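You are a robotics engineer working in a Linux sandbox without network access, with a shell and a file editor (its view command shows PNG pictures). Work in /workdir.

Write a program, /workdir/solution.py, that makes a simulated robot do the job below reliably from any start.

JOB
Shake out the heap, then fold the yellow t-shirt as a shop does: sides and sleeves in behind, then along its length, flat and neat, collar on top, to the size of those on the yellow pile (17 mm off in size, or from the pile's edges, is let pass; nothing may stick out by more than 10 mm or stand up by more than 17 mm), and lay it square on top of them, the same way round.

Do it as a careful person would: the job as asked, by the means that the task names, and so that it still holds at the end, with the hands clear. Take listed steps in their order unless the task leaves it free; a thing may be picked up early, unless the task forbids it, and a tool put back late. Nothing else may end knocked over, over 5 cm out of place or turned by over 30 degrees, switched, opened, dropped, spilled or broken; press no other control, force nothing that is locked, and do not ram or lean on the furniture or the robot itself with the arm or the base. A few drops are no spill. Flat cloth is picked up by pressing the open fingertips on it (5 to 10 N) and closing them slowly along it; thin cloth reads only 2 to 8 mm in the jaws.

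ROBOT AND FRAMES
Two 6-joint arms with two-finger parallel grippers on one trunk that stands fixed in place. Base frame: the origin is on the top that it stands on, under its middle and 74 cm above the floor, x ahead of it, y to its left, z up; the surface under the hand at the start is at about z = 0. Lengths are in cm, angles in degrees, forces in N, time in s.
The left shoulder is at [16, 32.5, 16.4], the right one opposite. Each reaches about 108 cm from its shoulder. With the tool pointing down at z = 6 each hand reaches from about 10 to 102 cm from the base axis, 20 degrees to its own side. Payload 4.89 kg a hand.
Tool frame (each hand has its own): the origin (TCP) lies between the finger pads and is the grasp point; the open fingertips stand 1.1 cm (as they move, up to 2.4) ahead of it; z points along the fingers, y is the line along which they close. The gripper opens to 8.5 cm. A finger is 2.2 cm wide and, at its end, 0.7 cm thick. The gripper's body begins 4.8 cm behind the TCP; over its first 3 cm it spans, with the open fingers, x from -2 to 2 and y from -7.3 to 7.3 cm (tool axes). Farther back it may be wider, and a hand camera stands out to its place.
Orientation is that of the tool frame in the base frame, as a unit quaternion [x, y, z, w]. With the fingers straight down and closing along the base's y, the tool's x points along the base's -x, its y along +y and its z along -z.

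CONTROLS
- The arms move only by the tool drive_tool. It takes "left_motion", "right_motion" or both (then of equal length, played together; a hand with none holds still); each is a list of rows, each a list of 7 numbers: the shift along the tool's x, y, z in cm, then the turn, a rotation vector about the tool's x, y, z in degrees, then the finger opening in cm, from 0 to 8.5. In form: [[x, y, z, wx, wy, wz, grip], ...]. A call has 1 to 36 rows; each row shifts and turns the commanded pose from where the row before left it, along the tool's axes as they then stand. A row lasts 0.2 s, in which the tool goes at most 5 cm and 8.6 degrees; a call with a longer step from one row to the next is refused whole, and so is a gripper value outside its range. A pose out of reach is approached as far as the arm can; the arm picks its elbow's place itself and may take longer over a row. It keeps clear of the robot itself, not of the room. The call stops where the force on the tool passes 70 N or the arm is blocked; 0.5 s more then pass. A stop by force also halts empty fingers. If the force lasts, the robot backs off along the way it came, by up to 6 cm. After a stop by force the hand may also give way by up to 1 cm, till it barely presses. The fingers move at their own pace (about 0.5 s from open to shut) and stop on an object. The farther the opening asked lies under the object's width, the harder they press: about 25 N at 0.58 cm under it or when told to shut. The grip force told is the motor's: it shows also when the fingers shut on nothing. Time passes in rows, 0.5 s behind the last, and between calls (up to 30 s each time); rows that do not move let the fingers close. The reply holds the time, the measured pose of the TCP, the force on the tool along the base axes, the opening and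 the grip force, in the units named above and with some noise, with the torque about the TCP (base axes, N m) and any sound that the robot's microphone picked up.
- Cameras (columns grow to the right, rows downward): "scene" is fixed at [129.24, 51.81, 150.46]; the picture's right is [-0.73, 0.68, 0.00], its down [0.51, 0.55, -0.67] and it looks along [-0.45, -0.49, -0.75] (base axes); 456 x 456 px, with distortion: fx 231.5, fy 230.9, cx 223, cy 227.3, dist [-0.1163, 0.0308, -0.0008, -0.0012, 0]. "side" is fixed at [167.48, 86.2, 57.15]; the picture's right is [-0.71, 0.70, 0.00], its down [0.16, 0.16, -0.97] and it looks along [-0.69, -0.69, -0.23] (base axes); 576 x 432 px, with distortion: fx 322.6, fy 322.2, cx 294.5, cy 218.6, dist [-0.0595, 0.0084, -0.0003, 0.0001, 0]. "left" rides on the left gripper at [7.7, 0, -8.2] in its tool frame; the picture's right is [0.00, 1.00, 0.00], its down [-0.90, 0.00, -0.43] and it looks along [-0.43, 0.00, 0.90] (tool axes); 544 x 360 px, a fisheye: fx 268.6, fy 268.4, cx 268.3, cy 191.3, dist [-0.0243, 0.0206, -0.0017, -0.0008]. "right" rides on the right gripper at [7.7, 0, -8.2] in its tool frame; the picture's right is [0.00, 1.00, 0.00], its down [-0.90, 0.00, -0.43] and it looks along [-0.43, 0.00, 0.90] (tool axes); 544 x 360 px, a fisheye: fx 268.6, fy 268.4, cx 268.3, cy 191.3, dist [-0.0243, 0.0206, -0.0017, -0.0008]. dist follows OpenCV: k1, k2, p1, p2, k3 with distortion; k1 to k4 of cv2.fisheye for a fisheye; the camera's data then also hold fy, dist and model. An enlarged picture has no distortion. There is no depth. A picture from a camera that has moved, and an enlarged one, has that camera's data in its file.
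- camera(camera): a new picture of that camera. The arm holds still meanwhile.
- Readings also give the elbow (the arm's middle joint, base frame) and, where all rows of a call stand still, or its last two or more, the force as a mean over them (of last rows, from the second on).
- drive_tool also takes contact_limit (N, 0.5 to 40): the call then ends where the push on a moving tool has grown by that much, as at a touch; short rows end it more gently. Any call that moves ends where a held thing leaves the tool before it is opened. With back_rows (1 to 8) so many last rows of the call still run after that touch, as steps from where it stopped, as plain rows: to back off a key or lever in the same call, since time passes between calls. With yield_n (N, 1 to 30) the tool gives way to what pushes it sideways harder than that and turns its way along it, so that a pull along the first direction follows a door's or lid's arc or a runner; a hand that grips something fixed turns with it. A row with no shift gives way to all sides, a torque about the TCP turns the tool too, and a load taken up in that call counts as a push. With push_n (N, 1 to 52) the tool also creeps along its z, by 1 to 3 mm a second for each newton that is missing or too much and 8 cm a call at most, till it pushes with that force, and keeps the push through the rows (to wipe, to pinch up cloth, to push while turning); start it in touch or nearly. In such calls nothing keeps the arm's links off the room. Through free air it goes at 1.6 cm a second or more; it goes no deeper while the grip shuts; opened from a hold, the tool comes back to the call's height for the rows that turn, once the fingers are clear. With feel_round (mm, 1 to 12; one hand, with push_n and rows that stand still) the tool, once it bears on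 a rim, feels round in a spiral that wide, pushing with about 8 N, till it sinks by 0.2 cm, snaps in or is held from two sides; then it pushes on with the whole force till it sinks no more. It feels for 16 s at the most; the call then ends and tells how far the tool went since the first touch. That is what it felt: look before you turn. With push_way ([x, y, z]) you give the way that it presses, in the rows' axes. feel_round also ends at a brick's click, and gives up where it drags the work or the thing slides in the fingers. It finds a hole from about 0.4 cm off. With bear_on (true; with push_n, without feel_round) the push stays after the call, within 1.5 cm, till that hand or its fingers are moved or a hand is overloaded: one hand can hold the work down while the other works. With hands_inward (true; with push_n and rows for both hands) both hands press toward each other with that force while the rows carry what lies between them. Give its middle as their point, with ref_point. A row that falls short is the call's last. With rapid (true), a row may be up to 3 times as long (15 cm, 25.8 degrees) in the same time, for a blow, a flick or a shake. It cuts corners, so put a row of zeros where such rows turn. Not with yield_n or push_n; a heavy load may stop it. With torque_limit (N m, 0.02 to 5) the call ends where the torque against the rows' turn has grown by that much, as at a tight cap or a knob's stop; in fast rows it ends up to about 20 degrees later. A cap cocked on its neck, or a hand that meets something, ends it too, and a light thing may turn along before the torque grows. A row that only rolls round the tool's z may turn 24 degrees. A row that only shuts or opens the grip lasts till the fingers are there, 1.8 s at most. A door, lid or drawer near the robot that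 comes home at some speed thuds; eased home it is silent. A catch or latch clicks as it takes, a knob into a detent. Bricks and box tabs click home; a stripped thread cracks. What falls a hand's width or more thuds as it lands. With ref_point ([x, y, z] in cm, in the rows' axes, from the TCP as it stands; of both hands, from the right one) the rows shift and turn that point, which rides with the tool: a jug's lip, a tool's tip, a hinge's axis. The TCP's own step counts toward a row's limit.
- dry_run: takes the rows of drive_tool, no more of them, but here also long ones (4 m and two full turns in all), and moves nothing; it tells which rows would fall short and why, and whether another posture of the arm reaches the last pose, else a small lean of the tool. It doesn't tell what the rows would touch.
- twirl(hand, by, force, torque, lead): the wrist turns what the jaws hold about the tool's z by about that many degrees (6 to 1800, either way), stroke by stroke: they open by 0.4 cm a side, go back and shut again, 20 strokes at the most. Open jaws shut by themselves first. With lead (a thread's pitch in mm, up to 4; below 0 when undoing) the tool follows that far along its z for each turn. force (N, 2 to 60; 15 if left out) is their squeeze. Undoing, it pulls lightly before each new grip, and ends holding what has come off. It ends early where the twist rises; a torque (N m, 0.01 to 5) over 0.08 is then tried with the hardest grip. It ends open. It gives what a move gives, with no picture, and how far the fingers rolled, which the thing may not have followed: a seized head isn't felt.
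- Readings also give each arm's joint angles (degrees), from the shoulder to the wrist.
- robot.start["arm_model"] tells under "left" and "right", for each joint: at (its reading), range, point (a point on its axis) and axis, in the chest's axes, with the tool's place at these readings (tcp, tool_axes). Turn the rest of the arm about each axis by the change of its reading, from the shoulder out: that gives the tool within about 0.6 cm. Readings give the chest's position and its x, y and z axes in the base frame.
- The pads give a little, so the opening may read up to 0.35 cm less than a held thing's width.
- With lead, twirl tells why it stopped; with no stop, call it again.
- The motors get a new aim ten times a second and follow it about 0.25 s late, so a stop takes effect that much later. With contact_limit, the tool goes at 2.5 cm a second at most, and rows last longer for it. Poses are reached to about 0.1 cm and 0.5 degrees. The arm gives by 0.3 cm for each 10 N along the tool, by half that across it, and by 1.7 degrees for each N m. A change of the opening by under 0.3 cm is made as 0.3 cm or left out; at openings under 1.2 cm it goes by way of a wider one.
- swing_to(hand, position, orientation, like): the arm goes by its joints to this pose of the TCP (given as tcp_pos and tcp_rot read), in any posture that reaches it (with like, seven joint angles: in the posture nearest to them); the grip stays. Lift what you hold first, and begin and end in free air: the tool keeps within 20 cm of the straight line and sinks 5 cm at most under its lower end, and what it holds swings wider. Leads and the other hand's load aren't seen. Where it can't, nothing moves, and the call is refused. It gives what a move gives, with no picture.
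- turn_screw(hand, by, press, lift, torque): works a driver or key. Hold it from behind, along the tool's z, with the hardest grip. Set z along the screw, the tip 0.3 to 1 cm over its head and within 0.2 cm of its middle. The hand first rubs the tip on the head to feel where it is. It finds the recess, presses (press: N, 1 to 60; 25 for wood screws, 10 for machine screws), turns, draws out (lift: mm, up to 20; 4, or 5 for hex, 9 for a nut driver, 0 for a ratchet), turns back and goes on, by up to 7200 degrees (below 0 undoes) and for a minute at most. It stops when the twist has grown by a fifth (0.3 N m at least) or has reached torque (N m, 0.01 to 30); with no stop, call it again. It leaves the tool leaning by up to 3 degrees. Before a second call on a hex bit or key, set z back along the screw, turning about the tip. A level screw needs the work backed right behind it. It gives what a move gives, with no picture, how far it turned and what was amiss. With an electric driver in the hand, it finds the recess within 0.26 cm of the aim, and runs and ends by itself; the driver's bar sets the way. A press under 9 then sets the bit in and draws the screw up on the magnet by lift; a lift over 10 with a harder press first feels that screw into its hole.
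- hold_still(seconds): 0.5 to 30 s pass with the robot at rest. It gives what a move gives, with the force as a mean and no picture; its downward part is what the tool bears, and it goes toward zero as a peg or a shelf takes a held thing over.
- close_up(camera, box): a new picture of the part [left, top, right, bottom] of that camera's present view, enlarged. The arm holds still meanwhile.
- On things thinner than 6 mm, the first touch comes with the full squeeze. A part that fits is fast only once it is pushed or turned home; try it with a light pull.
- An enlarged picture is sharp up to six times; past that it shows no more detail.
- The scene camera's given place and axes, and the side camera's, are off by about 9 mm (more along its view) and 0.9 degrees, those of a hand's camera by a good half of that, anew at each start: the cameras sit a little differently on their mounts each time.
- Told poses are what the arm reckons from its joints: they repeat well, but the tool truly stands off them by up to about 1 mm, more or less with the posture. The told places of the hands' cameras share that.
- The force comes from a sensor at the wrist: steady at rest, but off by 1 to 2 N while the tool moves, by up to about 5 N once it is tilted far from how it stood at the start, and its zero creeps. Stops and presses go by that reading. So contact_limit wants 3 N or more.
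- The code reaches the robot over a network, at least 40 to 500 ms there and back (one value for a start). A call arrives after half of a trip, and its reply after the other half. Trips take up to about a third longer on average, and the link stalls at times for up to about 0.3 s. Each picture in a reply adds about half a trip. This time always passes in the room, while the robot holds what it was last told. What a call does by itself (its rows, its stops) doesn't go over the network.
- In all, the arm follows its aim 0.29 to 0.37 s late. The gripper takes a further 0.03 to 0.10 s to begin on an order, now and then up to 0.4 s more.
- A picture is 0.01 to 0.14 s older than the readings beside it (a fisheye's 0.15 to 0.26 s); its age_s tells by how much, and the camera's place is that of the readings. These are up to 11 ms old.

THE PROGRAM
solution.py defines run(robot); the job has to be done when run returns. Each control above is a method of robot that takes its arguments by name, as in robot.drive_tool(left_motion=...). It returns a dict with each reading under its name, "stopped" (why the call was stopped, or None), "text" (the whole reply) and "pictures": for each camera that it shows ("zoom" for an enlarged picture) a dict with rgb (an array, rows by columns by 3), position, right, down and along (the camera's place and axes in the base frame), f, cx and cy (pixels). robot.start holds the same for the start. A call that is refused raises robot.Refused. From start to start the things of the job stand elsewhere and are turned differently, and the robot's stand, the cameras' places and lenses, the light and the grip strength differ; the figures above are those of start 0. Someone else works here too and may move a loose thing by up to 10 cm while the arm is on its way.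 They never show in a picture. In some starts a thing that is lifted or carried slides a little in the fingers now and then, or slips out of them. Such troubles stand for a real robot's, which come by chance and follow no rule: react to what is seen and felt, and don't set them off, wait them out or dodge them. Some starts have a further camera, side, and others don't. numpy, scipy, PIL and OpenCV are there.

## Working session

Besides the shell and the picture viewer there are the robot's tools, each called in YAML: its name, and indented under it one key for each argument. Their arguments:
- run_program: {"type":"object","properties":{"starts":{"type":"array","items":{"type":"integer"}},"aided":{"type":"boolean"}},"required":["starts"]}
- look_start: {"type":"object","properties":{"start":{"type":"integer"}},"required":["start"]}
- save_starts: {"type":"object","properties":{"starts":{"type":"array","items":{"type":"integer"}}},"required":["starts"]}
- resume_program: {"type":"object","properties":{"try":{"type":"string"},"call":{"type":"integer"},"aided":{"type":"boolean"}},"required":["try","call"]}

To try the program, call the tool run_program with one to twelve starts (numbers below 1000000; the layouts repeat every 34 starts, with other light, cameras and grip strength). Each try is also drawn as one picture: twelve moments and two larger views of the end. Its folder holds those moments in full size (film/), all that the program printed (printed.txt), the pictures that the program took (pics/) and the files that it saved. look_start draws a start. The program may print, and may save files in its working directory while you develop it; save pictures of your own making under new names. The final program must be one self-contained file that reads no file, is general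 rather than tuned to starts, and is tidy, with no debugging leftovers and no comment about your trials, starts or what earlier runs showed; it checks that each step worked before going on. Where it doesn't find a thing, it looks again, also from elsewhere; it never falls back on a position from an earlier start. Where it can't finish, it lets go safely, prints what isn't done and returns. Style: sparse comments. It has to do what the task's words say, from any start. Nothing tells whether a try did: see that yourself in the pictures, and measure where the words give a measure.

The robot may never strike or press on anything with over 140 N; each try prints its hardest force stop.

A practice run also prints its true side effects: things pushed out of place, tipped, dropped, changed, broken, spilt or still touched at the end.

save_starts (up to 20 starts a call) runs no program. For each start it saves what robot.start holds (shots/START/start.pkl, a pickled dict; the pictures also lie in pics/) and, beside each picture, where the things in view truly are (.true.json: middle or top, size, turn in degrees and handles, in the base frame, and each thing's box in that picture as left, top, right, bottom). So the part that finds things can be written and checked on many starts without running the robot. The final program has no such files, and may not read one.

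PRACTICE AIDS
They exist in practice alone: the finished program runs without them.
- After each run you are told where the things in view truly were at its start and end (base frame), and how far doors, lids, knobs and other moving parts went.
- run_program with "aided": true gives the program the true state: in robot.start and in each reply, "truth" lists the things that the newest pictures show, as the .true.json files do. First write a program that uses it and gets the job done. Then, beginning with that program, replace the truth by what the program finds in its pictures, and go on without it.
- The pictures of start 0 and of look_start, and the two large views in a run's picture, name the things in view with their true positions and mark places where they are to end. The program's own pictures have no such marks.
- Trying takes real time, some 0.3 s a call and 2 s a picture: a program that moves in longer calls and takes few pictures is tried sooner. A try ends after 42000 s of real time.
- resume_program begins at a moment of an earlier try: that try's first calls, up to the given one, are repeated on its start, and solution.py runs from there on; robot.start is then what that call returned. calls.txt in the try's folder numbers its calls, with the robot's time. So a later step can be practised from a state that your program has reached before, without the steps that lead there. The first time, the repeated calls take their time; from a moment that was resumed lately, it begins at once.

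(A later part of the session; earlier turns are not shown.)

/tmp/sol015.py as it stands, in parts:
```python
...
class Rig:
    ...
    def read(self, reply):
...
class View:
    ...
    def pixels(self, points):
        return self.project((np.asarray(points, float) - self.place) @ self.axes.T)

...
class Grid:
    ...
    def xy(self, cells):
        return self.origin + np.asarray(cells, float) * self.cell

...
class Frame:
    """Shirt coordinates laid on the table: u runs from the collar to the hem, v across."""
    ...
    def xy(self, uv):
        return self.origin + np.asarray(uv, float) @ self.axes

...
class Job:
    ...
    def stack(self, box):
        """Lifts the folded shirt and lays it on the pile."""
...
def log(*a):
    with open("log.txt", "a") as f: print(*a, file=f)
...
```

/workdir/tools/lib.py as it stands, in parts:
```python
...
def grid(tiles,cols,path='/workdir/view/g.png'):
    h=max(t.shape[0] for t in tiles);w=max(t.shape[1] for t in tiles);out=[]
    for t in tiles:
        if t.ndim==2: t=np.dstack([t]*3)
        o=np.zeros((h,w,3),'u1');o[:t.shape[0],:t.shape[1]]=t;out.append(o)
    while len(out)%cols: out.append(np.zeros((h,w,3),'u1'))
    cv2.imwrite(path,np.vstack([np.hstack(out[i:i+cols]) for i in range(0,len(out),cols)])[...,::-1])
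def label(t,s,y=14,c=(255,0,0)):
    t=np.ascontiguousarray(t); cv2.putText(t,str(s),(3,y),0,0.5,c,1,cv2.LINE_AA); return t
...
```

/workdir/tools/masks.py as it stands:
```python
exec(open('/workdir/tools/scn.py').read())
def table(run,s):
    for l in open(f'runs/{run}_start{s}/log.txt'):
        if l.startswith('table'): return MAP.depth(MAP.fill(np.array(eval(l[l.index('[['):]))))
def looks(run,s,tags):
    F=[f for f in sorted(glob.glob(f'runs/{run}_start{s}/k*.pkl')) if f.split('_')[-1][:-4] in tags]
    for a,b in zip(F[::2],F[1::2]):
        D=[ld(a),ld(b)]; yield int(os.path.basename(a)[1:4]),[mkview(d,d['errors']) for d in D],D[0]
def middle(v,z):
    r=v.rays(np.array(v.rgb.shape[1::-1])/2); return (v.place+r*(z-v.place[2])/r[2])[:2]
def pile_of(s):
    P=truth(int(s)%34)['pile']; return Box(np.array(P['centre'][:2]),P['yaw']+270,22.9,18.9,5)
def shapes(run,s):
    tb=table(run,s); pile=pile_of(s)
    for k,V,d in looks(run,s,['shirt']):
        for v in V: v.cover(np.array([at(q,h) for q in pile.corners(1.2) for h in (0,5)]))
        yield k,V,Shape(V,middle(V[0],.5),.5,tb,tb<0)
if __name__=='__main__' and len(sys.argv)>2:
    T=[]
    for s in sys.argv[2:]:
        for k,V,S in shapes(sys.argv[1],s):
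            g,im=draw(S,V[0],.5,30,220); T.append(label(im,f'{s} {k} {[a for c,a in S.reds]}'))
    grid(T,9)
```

View /workdir/view/g.png

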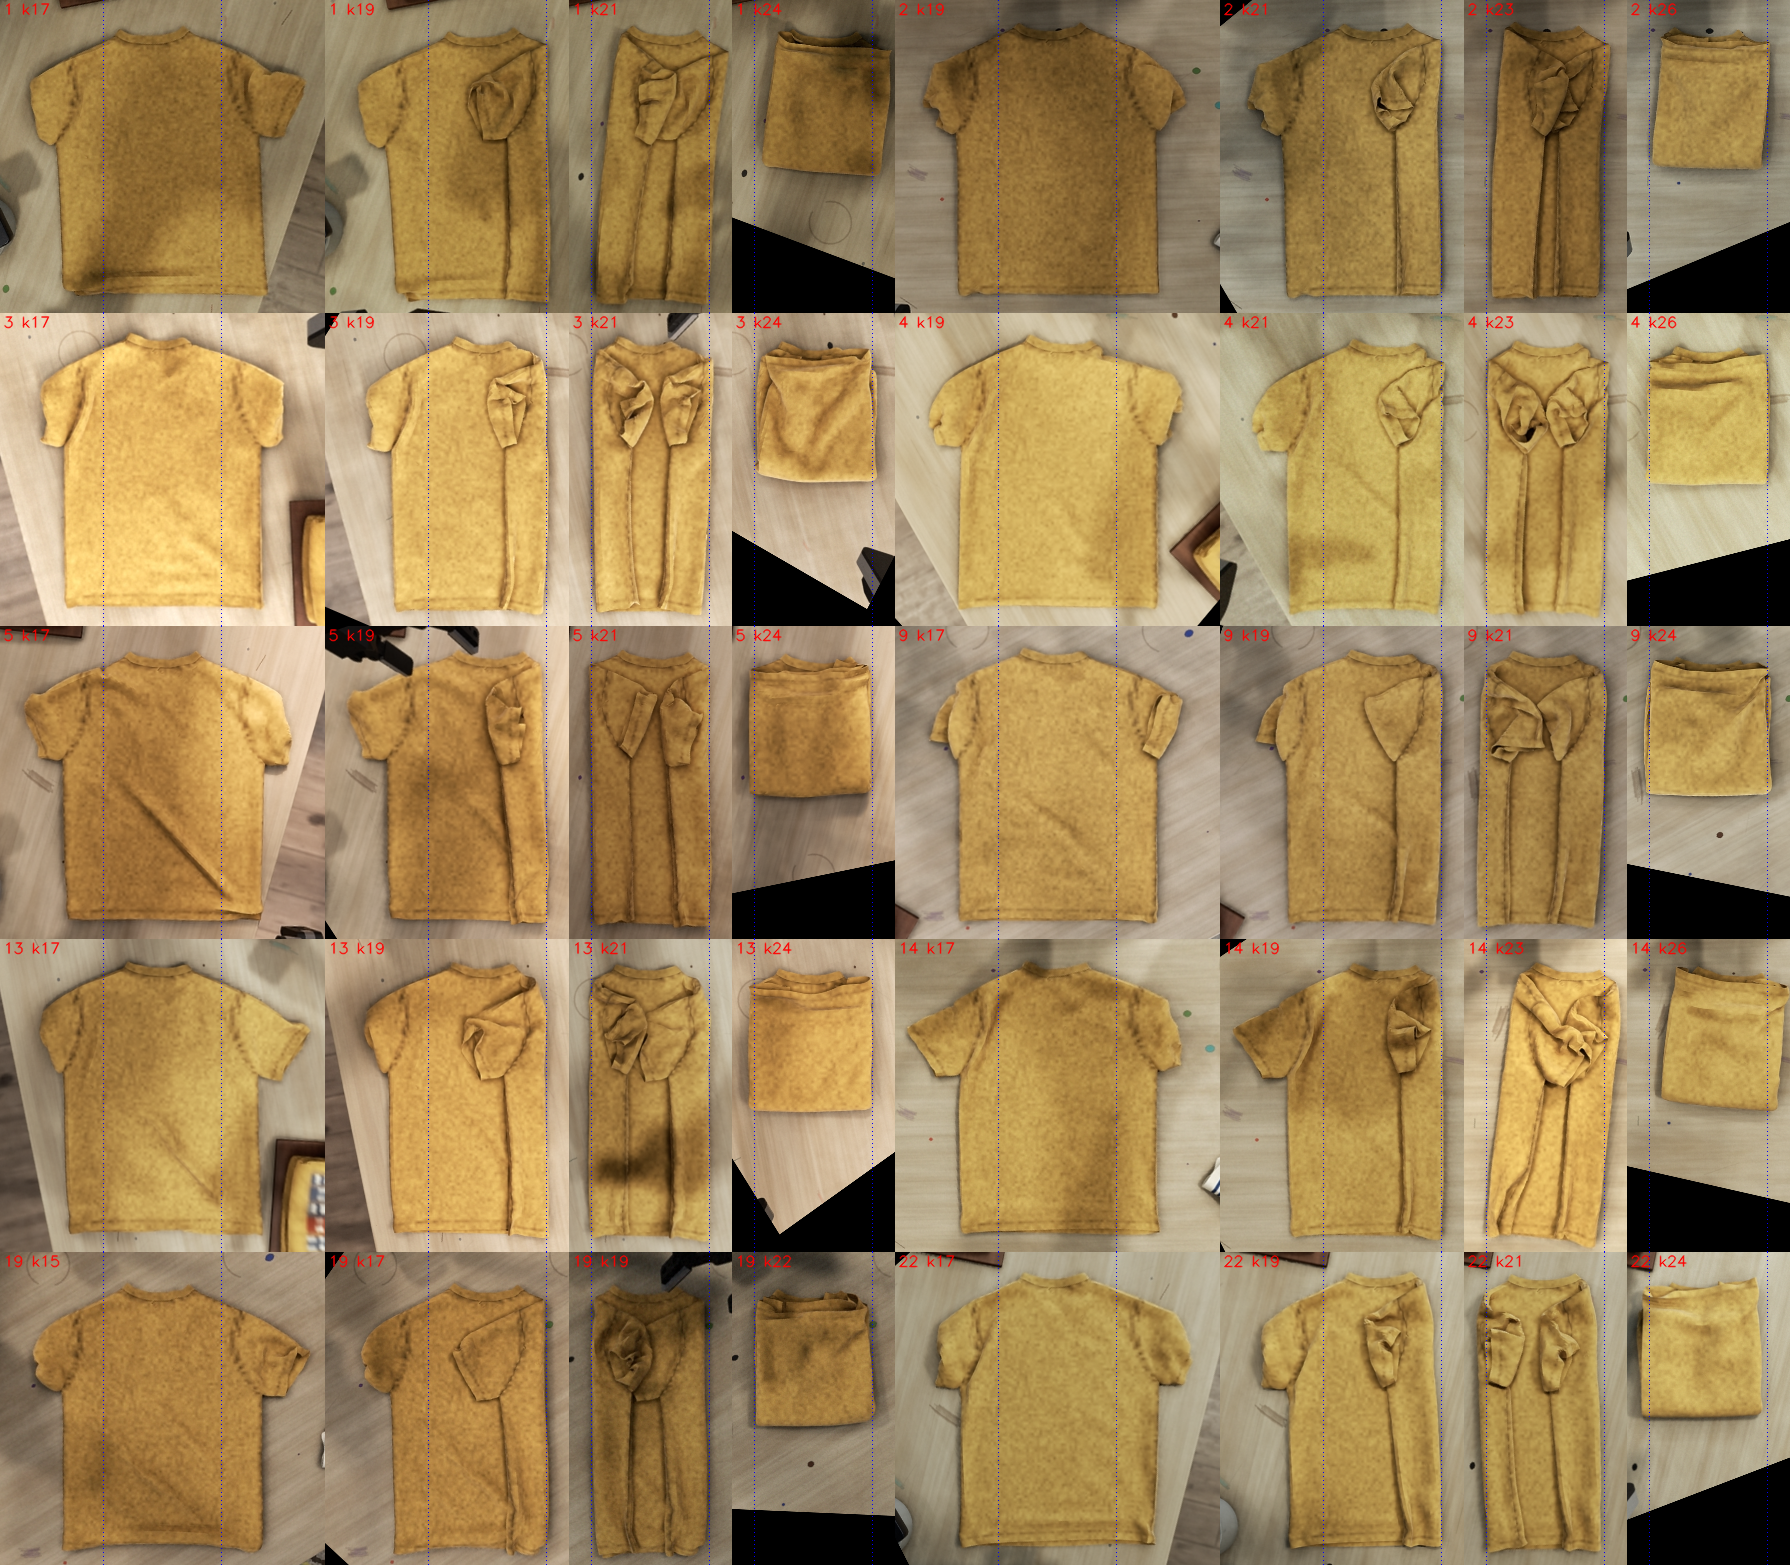

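```bash
cd /workdir; export OMP_NUM_THREADS=1; for s in 1 2 3 4 5 9 13 14 19 22; do echo -n "$s: "; grep -E "^ +[0-9]+ (shirt|laid|end) " runs/015_start$s/log.txt | awk '{k=$1; z=$(NF-1); if ($2!="shirt" || NR%2==1 || 1) printf "%s:%s ", k, z}'; echo; done; cat > tools/lays.py <<'EOF'
"""lays.py RUN starts: every look before the folding, in the hem's frame"""
import sys; ARGS=sys.argv[1:]; sys.argv=sys.argv[:1]
exec(open('/workdir/tools/masks.py').read())
run=ARGS[0]; T=[]; C=float(os.environ.get('C',0.22)); SK=int(os.environ.get('SKIP',0))
for s in ARGS[1:]:
    t=open(f'runs/{run}_start{s}/log.txt').read(); L={k:V for k,V,d in looks(run,s,['shirt'])}
    for m in list(re.finditer(r'\nhem \[ *([-\d.]+) +([-\d.]+) *\] ([-\d.]+) miss ([\d.]+)',t))[SK:]:
        k=int(re.findall(r'\n +(\d+) shirt',t[:m.start()])[-2]); V=L[k]
        F=Frame((float(m[1]),float(m[2])),float(m[3]))
        if float(m[4])>.6: c=re.findall(r'shape \[ *([-\d.]+) +([-\d.]+)',t[:m.start()])[-1]; F=Frame((float(c[0])-22,float(c[1])),0)
        uv=np.stack(np.meshgrid(np.arange(-5,49,C),np.arange(-27,27,C),indexing='ij'),-1)
        T.append(label(cv2.remap(V[0].rgb,V[0].pixels(np.dstack([F.xy(uv),0.8+0*uv[...,0]])).astype('f4'),None,1),f'{s} k{k} m{m[4]}'))
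grid(T,int(os.environ.get('COLS',7)))
EOF
SKIP=1 python tools/lays.py 015 1 3 4 5 9 13 14 22 19 0 7
```

```text
1: 11:11.1 12:11.1 13:3.0 14:3.0 15:2.8 16:2.8 17:2.2 18:2.2 19:2.3 20:2.3 21:3.7 22:3.7 24:3.7 25:3.7 28:9.9 31:8.6 
2: 11:11.1 12:11.1 15:11.1 16:11.1 17:2.8 18:2.8 19:3.4 20:3.4 21:3.4 22:3.4 23:4.5 24:4.5 26:4.0 27:4.0 30:9.4 33:9.0 
3: 11:11.1 12:11.1 13:2.9 14:2.9 15:2.8 16:2.8 17:3.5 18:3.5 19:3.5 20:3.5 21:4.7 22:4.7 24:4.7 25:4.7 28:9.7 31:8.5 
4: 11:11.1 12:11.1 13:2.9 14:2.9 15:2.9 16:2.9 17:2.6 18:2.6 19:3.8 20:3.8 21:3.5 22:3.5 23:4.5 24:4.5 26:4.0 27:4.0 30:9.7 33:8.1 
5: 11:11.1 12:11.1 13:3.5 14:3.5 15:2.9 16:2.9 17:3.7 18:3.7 19:3.7 20:3.7 21:3.4 22:3.4 24:3.6 25:3.6 28:9.3 31:8.3 
9: 11:11.1 12:11.1 13:2.8 14:2.8 15:2.8 16:2.8 17:3.4 18:3.4 19:3.7 20:3.7 21:3.6 22:3.6 24:3.7 25:3.7 28:9.0 31:8.6 
13: 11:11.1 12:11.1 13:4.1 14:4.1 15:2.9 16:2.9 17:3.1 18:3.1 19:3.8 20:3.8 21:4.1 22:4.1 24:4.0 25:4.0 28:9.3 31:8.5 
14: 11:11.1 12:11.1 13:2.3 14:2.3 15:3.3 16:3.3 17:2.9 18:2.9 19:3.6 20:3.6 21:3.7 22:3.7 23:4.2 24:4.2 26:4.0 27:4.0 30:9.4 33:8.8 
19: 11:11.1 12:11.1 13:2.8 14:2.8 15:2.9 16:2.9 17:2.9 18:2.9 19:4.2 20:4.2 22:4.1 23:4.1 26:10.1 29:9.1 
22: 11:11.1 12:11.1 13:3.4 14:3.4 15:3.6 16:3.6 17:3.1 18:3.1 19:3.5 20:3.5 21:3.7 22:3.7 24:3.6 25:3.6 28:9.3 31:8.4 
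```

View /workdir/view/g.png

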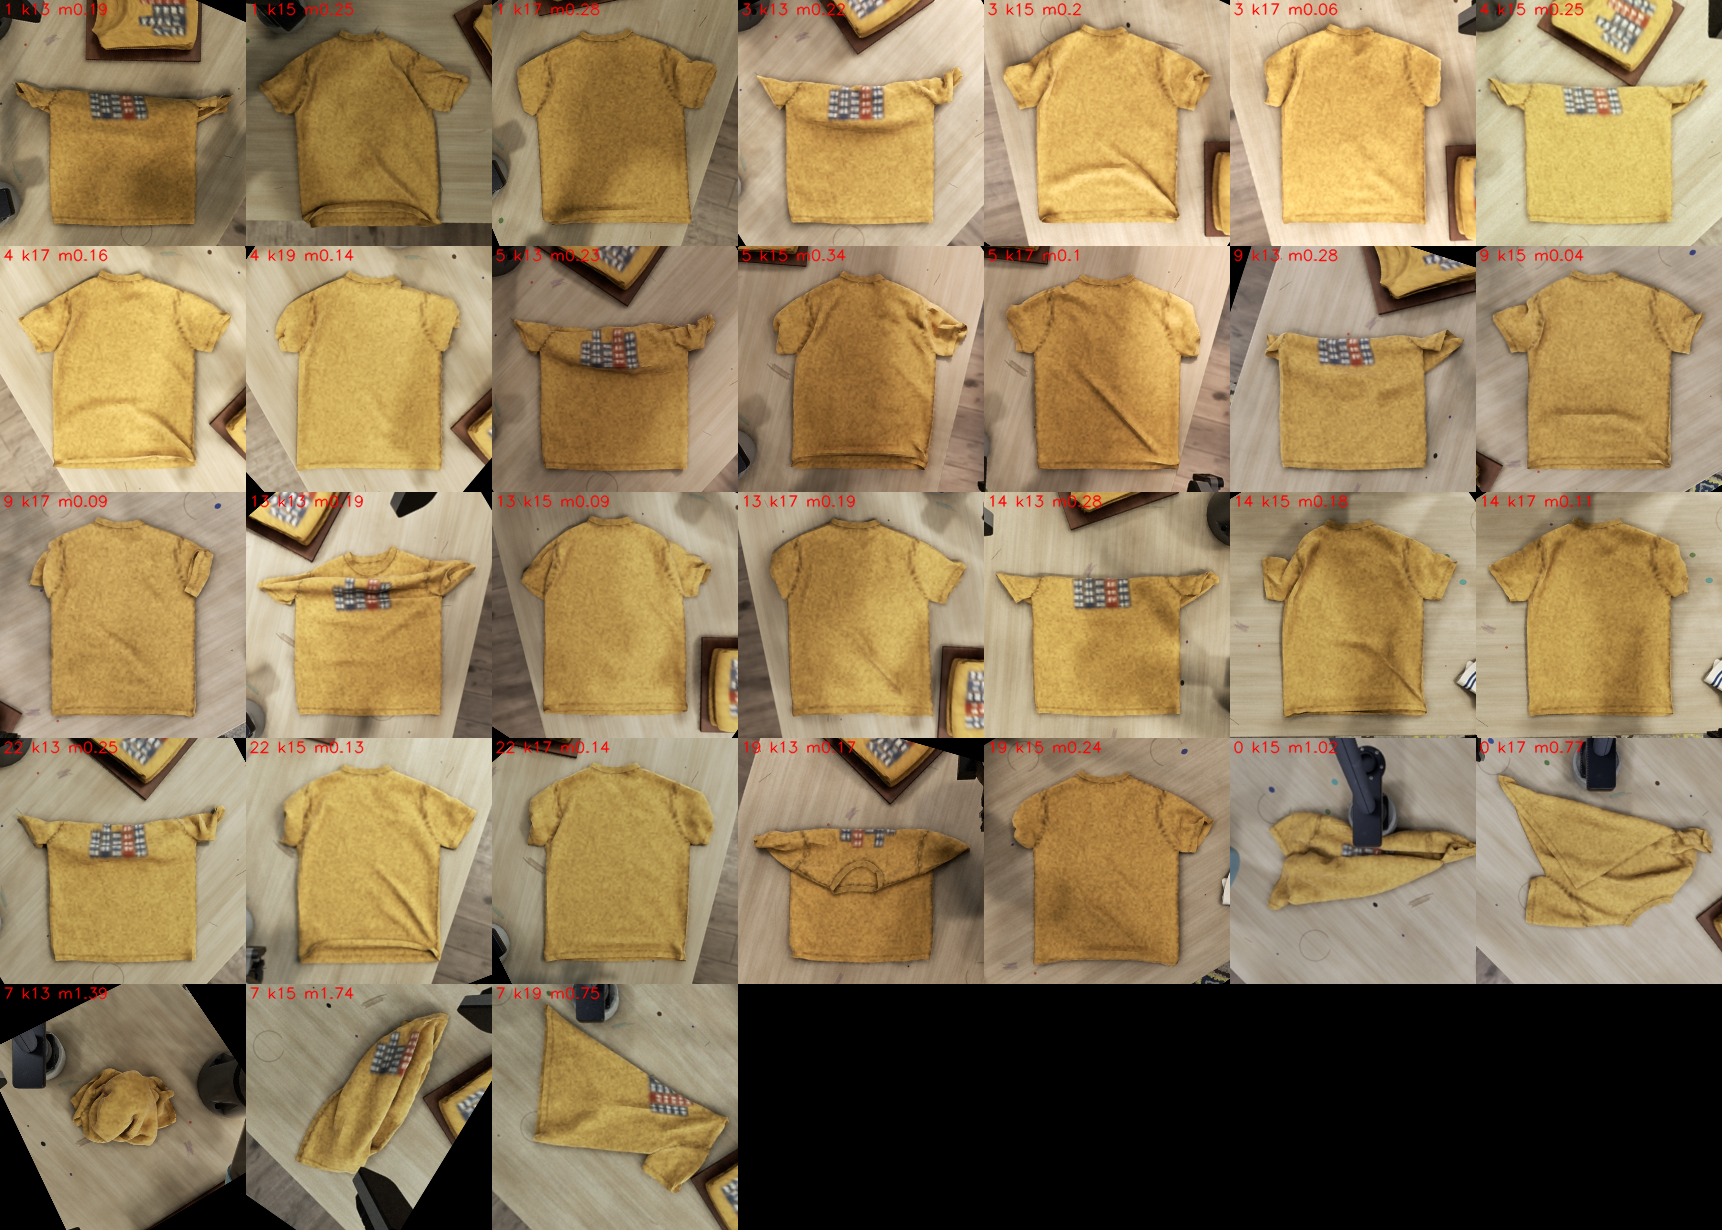

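```bash
cd /workdir; ls; ls src tools exp runs | head -150; wc -l src/*.py solution.py
```

```text
exp
old
pics
runs
shots
solution.py
src
start0
tools
view
exp:
cam2.py
e1.py
e2.py
e3.py
e4.py
e5.py
f1.py
f2.py
f3.py
fl.py
v13.py
v14.py

runs:
003_start9
004_start9
005_start21
005_start29
005_start9
006_start0
006_start1
006_start12
006_start15
006_start17
006_start18
006_start2
006_start20
006_start27
006_start28
006_start32
006_start9
007_start11
007_start14
007_start16
007_start17
007_start19
007_start2
007_start21
007_start25
007_start29
007_start9
008_start2
009_start2
010_start2
011_start2
012_start0
012_start1
012_start10
012_start11
012_start14
012_start2
012_start3
012_start4
012_start6
012_start7
012_start8
012_start9
013_start11
013_start14
013_start16
013_start17
013_start19
013_start2
013_start21
013_start29
013_start3
013_start6
013_start7
013_start9
014_start0
014_start1
014_start10
014_start13
014_start14
014_start17
014_start2
014_start29
014_start3
014_start4
014_start7
014_start8
015_start0
015_start1
015_start13
015_start14
015_start19
015_start2
015_start22
015_start3
015_start4
015_start5
015_start7
015_start9

src:
a_head.py
b_kin.py
c_rig.py
d_view.py
dev.py
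e_hands.py
f_scene.py
g_paths.py
h_places.py
i_eyes.py
j_hands.py
k_job.py

tools:
build.sh
cam.py
camdata.py
fake.py
fin.py
grid.py
keys.py
lays.py
lib.py
masks.py
mast.py
montage0.py
montage1.py
relief.py
scn.py
seq.py
show.py
sim.py
strips.py
t1.py
tdry.py
tk.py
top.py
    49 src/a_head.py
    82 src/b_kin.py
   177 src/c_rig.py
   179 src/d_view.py
    40 src/dev.py
   175 src/e_hands.py
   142 src/f_scene.py
   110 src/g_paths.py
   153 src/h_places.py
   276 src/i_eyes.py
   137 src/j_hands.py
   279 src/k_job.py
  1799 solution.py
  3598 total
```

```bash
cd /workdir; cat src/k_job.py
```

```text
# ---------------------------------------------------------------- the job

STEPS = ["finding the shirt and the pile", "shaking the shirt out", "folding it", "laying it neatly on the pile"]


class Job:
    def __init__(self, robot):
        self.rig = Rig(robot)
        self.eyes, self.hands = Eyes(self.rig), Hands(self.rig)
        self.done = 0

    def find(self):
        """Surveys the table, and tells the pile from the heap."""
        for rise in (0, 5, -4):
            TAG[0] = "survey"  # dev
            try:
                views = self.eyes.survey(rise)
                table = MAP.fill(find_table(views))
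                self.eyes.table = MAP.depth(table)
                yellow, others = find_things(views, table)
                yellow.sort(key=lambda mask: -mask.sum())
                centres = [MAP.points()[mask][:, :2].mean(0) for mask in yellow]
                log("yellow", [(c.round(1).tolist(), m.sum() / 4) for c, m in zip(centres, yellow)], "others", [(MAP.points()[m][:, :2].mean(0).round().tolist(), m.sum() / 4) for m in others])  # dev
                for k, centre in enumerate(centres if len(centres) > 1 else []):
                    pile = as_pile(self.look_at_pile(centre, 5.0), centre, self.eyes.table)
                    if pile:
                        self.scene = Scene(self.rig, table, others, pile)
                        self.layout = Layout(Planner(self.rig, self.scene))
                        self.place, self.radius = centres[k == 0], 22.0
                        return
            except Trouble as trouble:
                print("Looking again:", trouble)
        raise Trouble("the heap and the yellow pile were not both found")

    def look_at_pile(self, centre, z):
        TAG[0] = "pile" if z == 5 else "final"  # dev
        return self.eyes.look(centre, z, 19.0, 38.0, 28.0)

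    def follow_pile(self, shunned):
        """Measures the pile anew, which may have been moved."""
        old = self.scene.pile
        centre = old.centre
        for _ in range(3):
            views = self.look_at_pile(centre, 5.0)
            pile = as_pile(views, centre, self.eyes.table, shunned)
            if pile and abs(wrap(pile.angle - old.angle)) < 60 and max(abs(pile.length - old.length), abs(pile.width - old.width)) < 1.2:
                self.scene.set_pile(pile)
                if dist(pile.centre, old.centre) > 2:
                    self.layout = Layout(self.layout.planner)
                return
            centre = pile_shape(views, centre, old.top - 1.4, self.eyes.table, shunned).centre
        if dist(centre, old.centre) > 1.5:
            raise Trouble("the pile is no longer as it was")

    def see_shirt(self):
        """The shirt's outline, looked for farther around where it isn't wholly in view."""
        TAG[0] = "shirt"  # dev
        pile, shape = self.scene.pile, None
        for wider in (0, 8, 20):
            radius = self.radius + wider
            views = self.eyes.look(self.place, 0.5, radius, min(60.0, 15 + 1.25 * radius), enlarged=wider < 20)
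            for view in views:
                view.cover(np.array([at(corner, z) for corner in pile.corners(1.2) for z in (0.0, pile.top)]))
            try:
                shape = Shape(views, self.place, 0.5, self.eyes.table, np.any([~self.scene.table, *self.scene.others], axis=0))
            except Trouble:
                continue
            self.place = shape.centre
            log("shape", shape.centre.round(1), "area", round(shape.area), "cut", round(shape.cut, 3), "red", shape.reds)  # dev
            if shape.cut < 0.02 or wider:
                return shape
        if shape is None:
            raise Trouble("the shirt is not to be seen")
        return shape

    def spread(self):
        """Hangs the shirt by its tips, then by its hem, till it lies flat and face down; gives its outline and frame."""
        shunned, hem_lays, smooth = [], 0, False
        for _ in range(12):
            budget()  # dev
            shape, plan, ready = self.see_shirt(), NO_PLAN, False
            frame, miss = shape.hem(reach=10)
            log("hem", frame.origin.round(1), round(frame.angle, 1), "miss", round(miss, 2), "red side", shape.red_side(frame))  # dev
            if miss < 0.6:
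                frame = shape.hem(reach=20, angles=[frame.angle])[0]
                face = -1 if shape.red_side(frame) * self.scene.pile.red_side > 0 else 1
                ready = shape.lies_flat(frame) and self.layout.folding_cost(frame, 300) < 300
                if not (ready and smooth) and hem_lays < shape.hem_lays_worth(frame):
                    plan, lay = self.by_the_hem(shape, frame, face)
            by_hem = plan is not NO_PLAN
            if ready and not by_hem:
                return shape, frame
            if not by_hem:
                plan, lay = self.by_the_tips(shape, shunned)
            hem_lays, smooth = hem_lays + 1 if by_hem else 0, False
            log("plan", "hem" if by_hem else "tips", round(plan.cost, 1), plan.twists, "lay", lay.end.round(), round(bearing(lay.way)), lay.side, "pinch", plan["pinch"].round(1).tolist())  # dev
            if self.hands.pinch(plan):
                self.place, self.radius = lay.end - (20 if by_hem else 13) * lay.way, 31.0
                held = self.hands.lay_out(plan, 3.8 if by_hem else 9.0, hem_lays != 1)
                smooth = held and by_hem and face > 0
                shunned = fingertips(plan["lay"][-1])[:, :2] if held and not by_hem else []
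            else:
                shunned = [] if by_hem or len(shunned) else fingertips(plan["pinch"][0])[:, :2]
        raise Trouble("the shirt does not come to lie flat")

    def by_the_hem(self, shape, frame, face):
        corners = [shape.hem_corner(frame, side, HALF_WIDTH - 1.5, 1.1) for side in (1, -1)]
        options = [(corners[::side], self.layout.folding[side * face]) for side in (1, -1)]
        return self.layout.spreading(options, 2.7, HEM_SPAN, FLIPS)

    def by_the_tips(self, shape, shunned):
        """Plans to hang the shirt by the two tips of its outline that lie farthest apart, but for the shunned pair."""
        pairs = sorted(itertools.combinations(shape.corners(), 2), key=lambda pair: -dist(pair[0][0], pair[1][0]) - 4 * (pair[0][1] + pair[1][1]))
        lays = self.layout.opening_places(SLEEVE_SPAN, 32)
        for (a, _), (b, _) in pairs[:15]:
            if not all(any(dist(tip, spot) < 6 for spot in shunned) for tip in (a, b)):
                tips = [shape.inside(tip, 1.3) for tip in (a, b)]
                plan, lay = self.layout.spreading([(tips[::order], lays) for order in (1, -1)], 3.0, SLEEVE_SPAN, TWISTS)
                if lay:
                    return plan, lay
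        raise Trouble("no two tips of the shirt are within reach")

    def fold_sides(self, shape, frame):
        """Folds one side in, then the other; gives the strip's rectangle."""
        half, halves = self.scene.pile.width / 2, [HALF_WIDTH, HALF_WIDTH]
        for k, side in enumerate((1, -1)):
            for attempt in range(4):
                u, v = frame.uv(shape.rim).T
                out = side * v - half
                needed = [out[u < 22].max(initial=0) > 2.2, out[u > 30].max(initial=0) > 2.2]
                log("side", side, "frame", frame.origin.round(1), round(frame.angle, 1), "edge", shape.edge(frame, side, 2, 40)[::2].round(1), needed)  # dev
                if not any(needed):
                    break
                if attempt == 3:
                    raise Trouble("a side of the shirt stays out")
                self.place, self.radius = frame.xy((LENGTH / 2, 0)), 28.0
                self.fold_side(shape, frame, side, half - 0.25, needed)
                shape = self.see_shirt()
                fits = [shape.hem([*halves[:k], reach, *halves[k + 1:]], angles=[frame.angle]) for reach in (half, HALF_WIDTH)]
                frame, miss = min(fits, key=lambda fit: fit[1])
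                log("refit", [round(fit[1], 2) for fit in fits])  # dev
                if miss > 1.0:
                    raise Trouble("the shirt has lost its shape")
            halves[k] = half
            frame = shape.squared(frame, [1, -1][:k + 1], half)
        strip = shape.box(frame.angle)
        log("strip", strip.origin.round(1), np.round([strip.angle, strip.length, strip.width, shape.jut(strip)], 1), (shape.edge(frame, 1, 4, 42) + shape.edge(frame, -1, 4, 42))[::2].round(1))  # dev
        if abs(strip.width - 2 * half) > 1.9 or abs(strip.length - LENGTH) > 3:
            raise Trouble("the sides are not folded to size")
        return strip

    def fold_side(self, shape, frame, side, crease, needed):
        u, v = frame.uv(shape.rim).T
        k = np.argmax(np.where(u < 22, side * v - 0.45 * u, -np.inf))
        tip = np.array([u[k], v[k]])
        sleeve = frame.uv(shape.inside(frame.xy(tip + 1.5 * unit([14, side * 15] - tip)), 1.1))
        hem = np.array([LENGTH - 1.6, side * (np.median(shape.edge(frame, side, LENGTH - 4, LENGTH - 2)) - 1.1)])
        grips = np.where(np.array(needed)[:, None], [sleeve, hem], np.array([SLEEVE_GRIP, HEM_GRIP]) * [1, side])
        plan = self.layout.side_fold(frame, grips, side * crease, 250)
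        if plan is NO_PLAN:
            raise Trouble("a side of the shirt is out of reach")
        has_hem = frame.uv(plan["pinch"][0, :, :2])[:, 0] > 25
        log("fold", grips.round(1).tolist(), round(plan.cost, 1), plan["pinch"].round(1).tolist(), plan["fold"][-1].round(1).tolist())  # dev
        if self.hands.pinch(plan, np.where(has_hem, needed[1], needed[0])):
            self.hands.move(plan["fold"], step=3.5)
            self.hands.release(plan)

    def see_folded(self, box):
        """The folded shirt's rectangle, which keeps its direction unless the shirt has been turned."""
        self.place, self.radius = box.centre, box.length / 2 + 7
        shape = self.see_shirt()
        turned = shape.box(box.angle)
        box = turned if turned.length > 27 or abs(turned.angle - box.angle) > 7 else shape.box(box.angle, exact=True)
        log("box", box.origin.round(1), np.round([box.angle, box.length, box.width, shape.jut(box), turned.angle], 1))  # dev
        return box

    @staticmethod
    def within_reach(plan_for, box):
        """A plan for the folded shirt, with the hands farther in from its sides if need be."""
        for narrower in (0.0, 1.0, -0.8, 2.5, 4.0):
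            plan = plan_for(box.narrowed(narrower))
            if plan is not NO_PLAN:
                return plan
        raise Trouble("the folded shirt is out of reach")

    def fold_hem(self, box):
        """Folds the strip's hem up to its collar; gives the folded shirt's rectangle."""
        pile = self.scene.pile
        for _ in range(3):
            plan = self.within_reach(lambda strip: self.layout.hem_fold(strip, max(pile.length, strip.length / 2)), box)
            log("hem fold", round(plan.cost, 1), plan["pinch"].round(1).tolist(), plan["fold"][-1].round(1).tolist())  # dev
            if self.hands.pinch(plan):
                self.hands.move(plan["fold"], step=4)
                self.hands.release(plan)
                snap(self.rig, at(box.xy((11, 0)), 2), 17, "hemfold")  # dev
                box = Box(box.xy((11.5, 0)), box.angle, 26, box.width)
            box = self.see_folded(box)
            if box.length < LENGTH - 3:
                break
        if max(abs(box.length - pile.length), abs(box.width - pile.width)) > 1.9:
            raise Trouble("the shirt is not folded to size")
        return box

    def stack(self, box):
        """Lifts the folded shirt and lays it on the pile."""
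        self.follow_pile(MAP.fill(box.corners(1.5)))
        for least in (0.55, 0.45, 0.15):
            plan = self.within_reach(self.layout.placing, box)
            log("stack", box.origin.round(1), np.round([box.angle, box.length, box.width], 1), round(plan.cost, 1), plan["pinch"].round(1).tolist(), plan["lay"][-1].round(1).tolist())  # dev
            if self.hands.pinch(plan, inward=-box.axes[0], least=least):
                self.hands.move(np.concatenate([plan["lift"], plan["lay"]]), step=3.2, firm=True)
                snap(self.rig, at(self.scene.pile.centre, 7), 17, "laid")  # dev
                self.hands.withdraw(plan)
                return
            box = self.see_folded(box)
        raise Trouble("the folded shirt cannot be picked up")

    def see_top(self):
        pile = self.scene.pile
        return Top(self.look_at_pile(pile.centre, pile.top + 2), pile, self.eyes.table)

    def clear_pile(self):
        """Takes the shirt off the pile if it lies there."""
        for _ in range(3):
            budget()  # dev
            top, lay = self.see_top(), None
            if top.covered < 0.3:
                return
            for tips in top.grips():
                lays = self.layout.opening_places(dist(*tips), 38)
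                plan, lay = self.layout.spreading([(tips[::order], lays) for order in (1, -1)], 3.0, dist(*tips), TWISTS, top.pile.top + 0.5)
                if lay:
                    break
            if lay and self.hands.pinch(plan):
                self.place = lay.end - 15 * lay.way
                self.hands.lay_out(plan, 0.0, True)
        raise Trouble("the shirt cannot be taken off the pile")

    def attempt(self):
        self.done = 1
        shape, frame = self.spread()
        self.done = 2
        box = self.fold_hem(self.fold_sides(shape, frame))
        self.done = 3
        self.stack(box)
        top = self.see_top()
        snap(self.rig, at(self.scene.pile.centre, 7), 17, "end")  # dev
        keep("pilebox", vars(self.scene.pile))  # dev
        if not top.neat():
            raise Trouble("the shirt does not lie neatly on the pile")

    def do(self):
        self.find()
        for left in (3, 2, 1, 0):
            try:
                return self.attempt()
            except Trouble as trouble:
                log("AGAIN", trouble)  # dev
                if not left:
                    raise
                print("Beginning again:", trouble)
                self.hands.let_go()
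                self.radius = 31.0
                self.clear_pile()


def run(robot):
    setup(robot)  # dev
    job = Job(robot)
    try:
        job.do()
    except Budget:  # dev
        log("BUDGET")  # dev
    except (Trouble, robot.Refused) as trouble:
        log("TROUBLE", trouble)  # dev
        print(f"Stopped: {trouble}. Not done: {', '.join(STEPS[job.done:])}.")
        job.hands.let_go()
```

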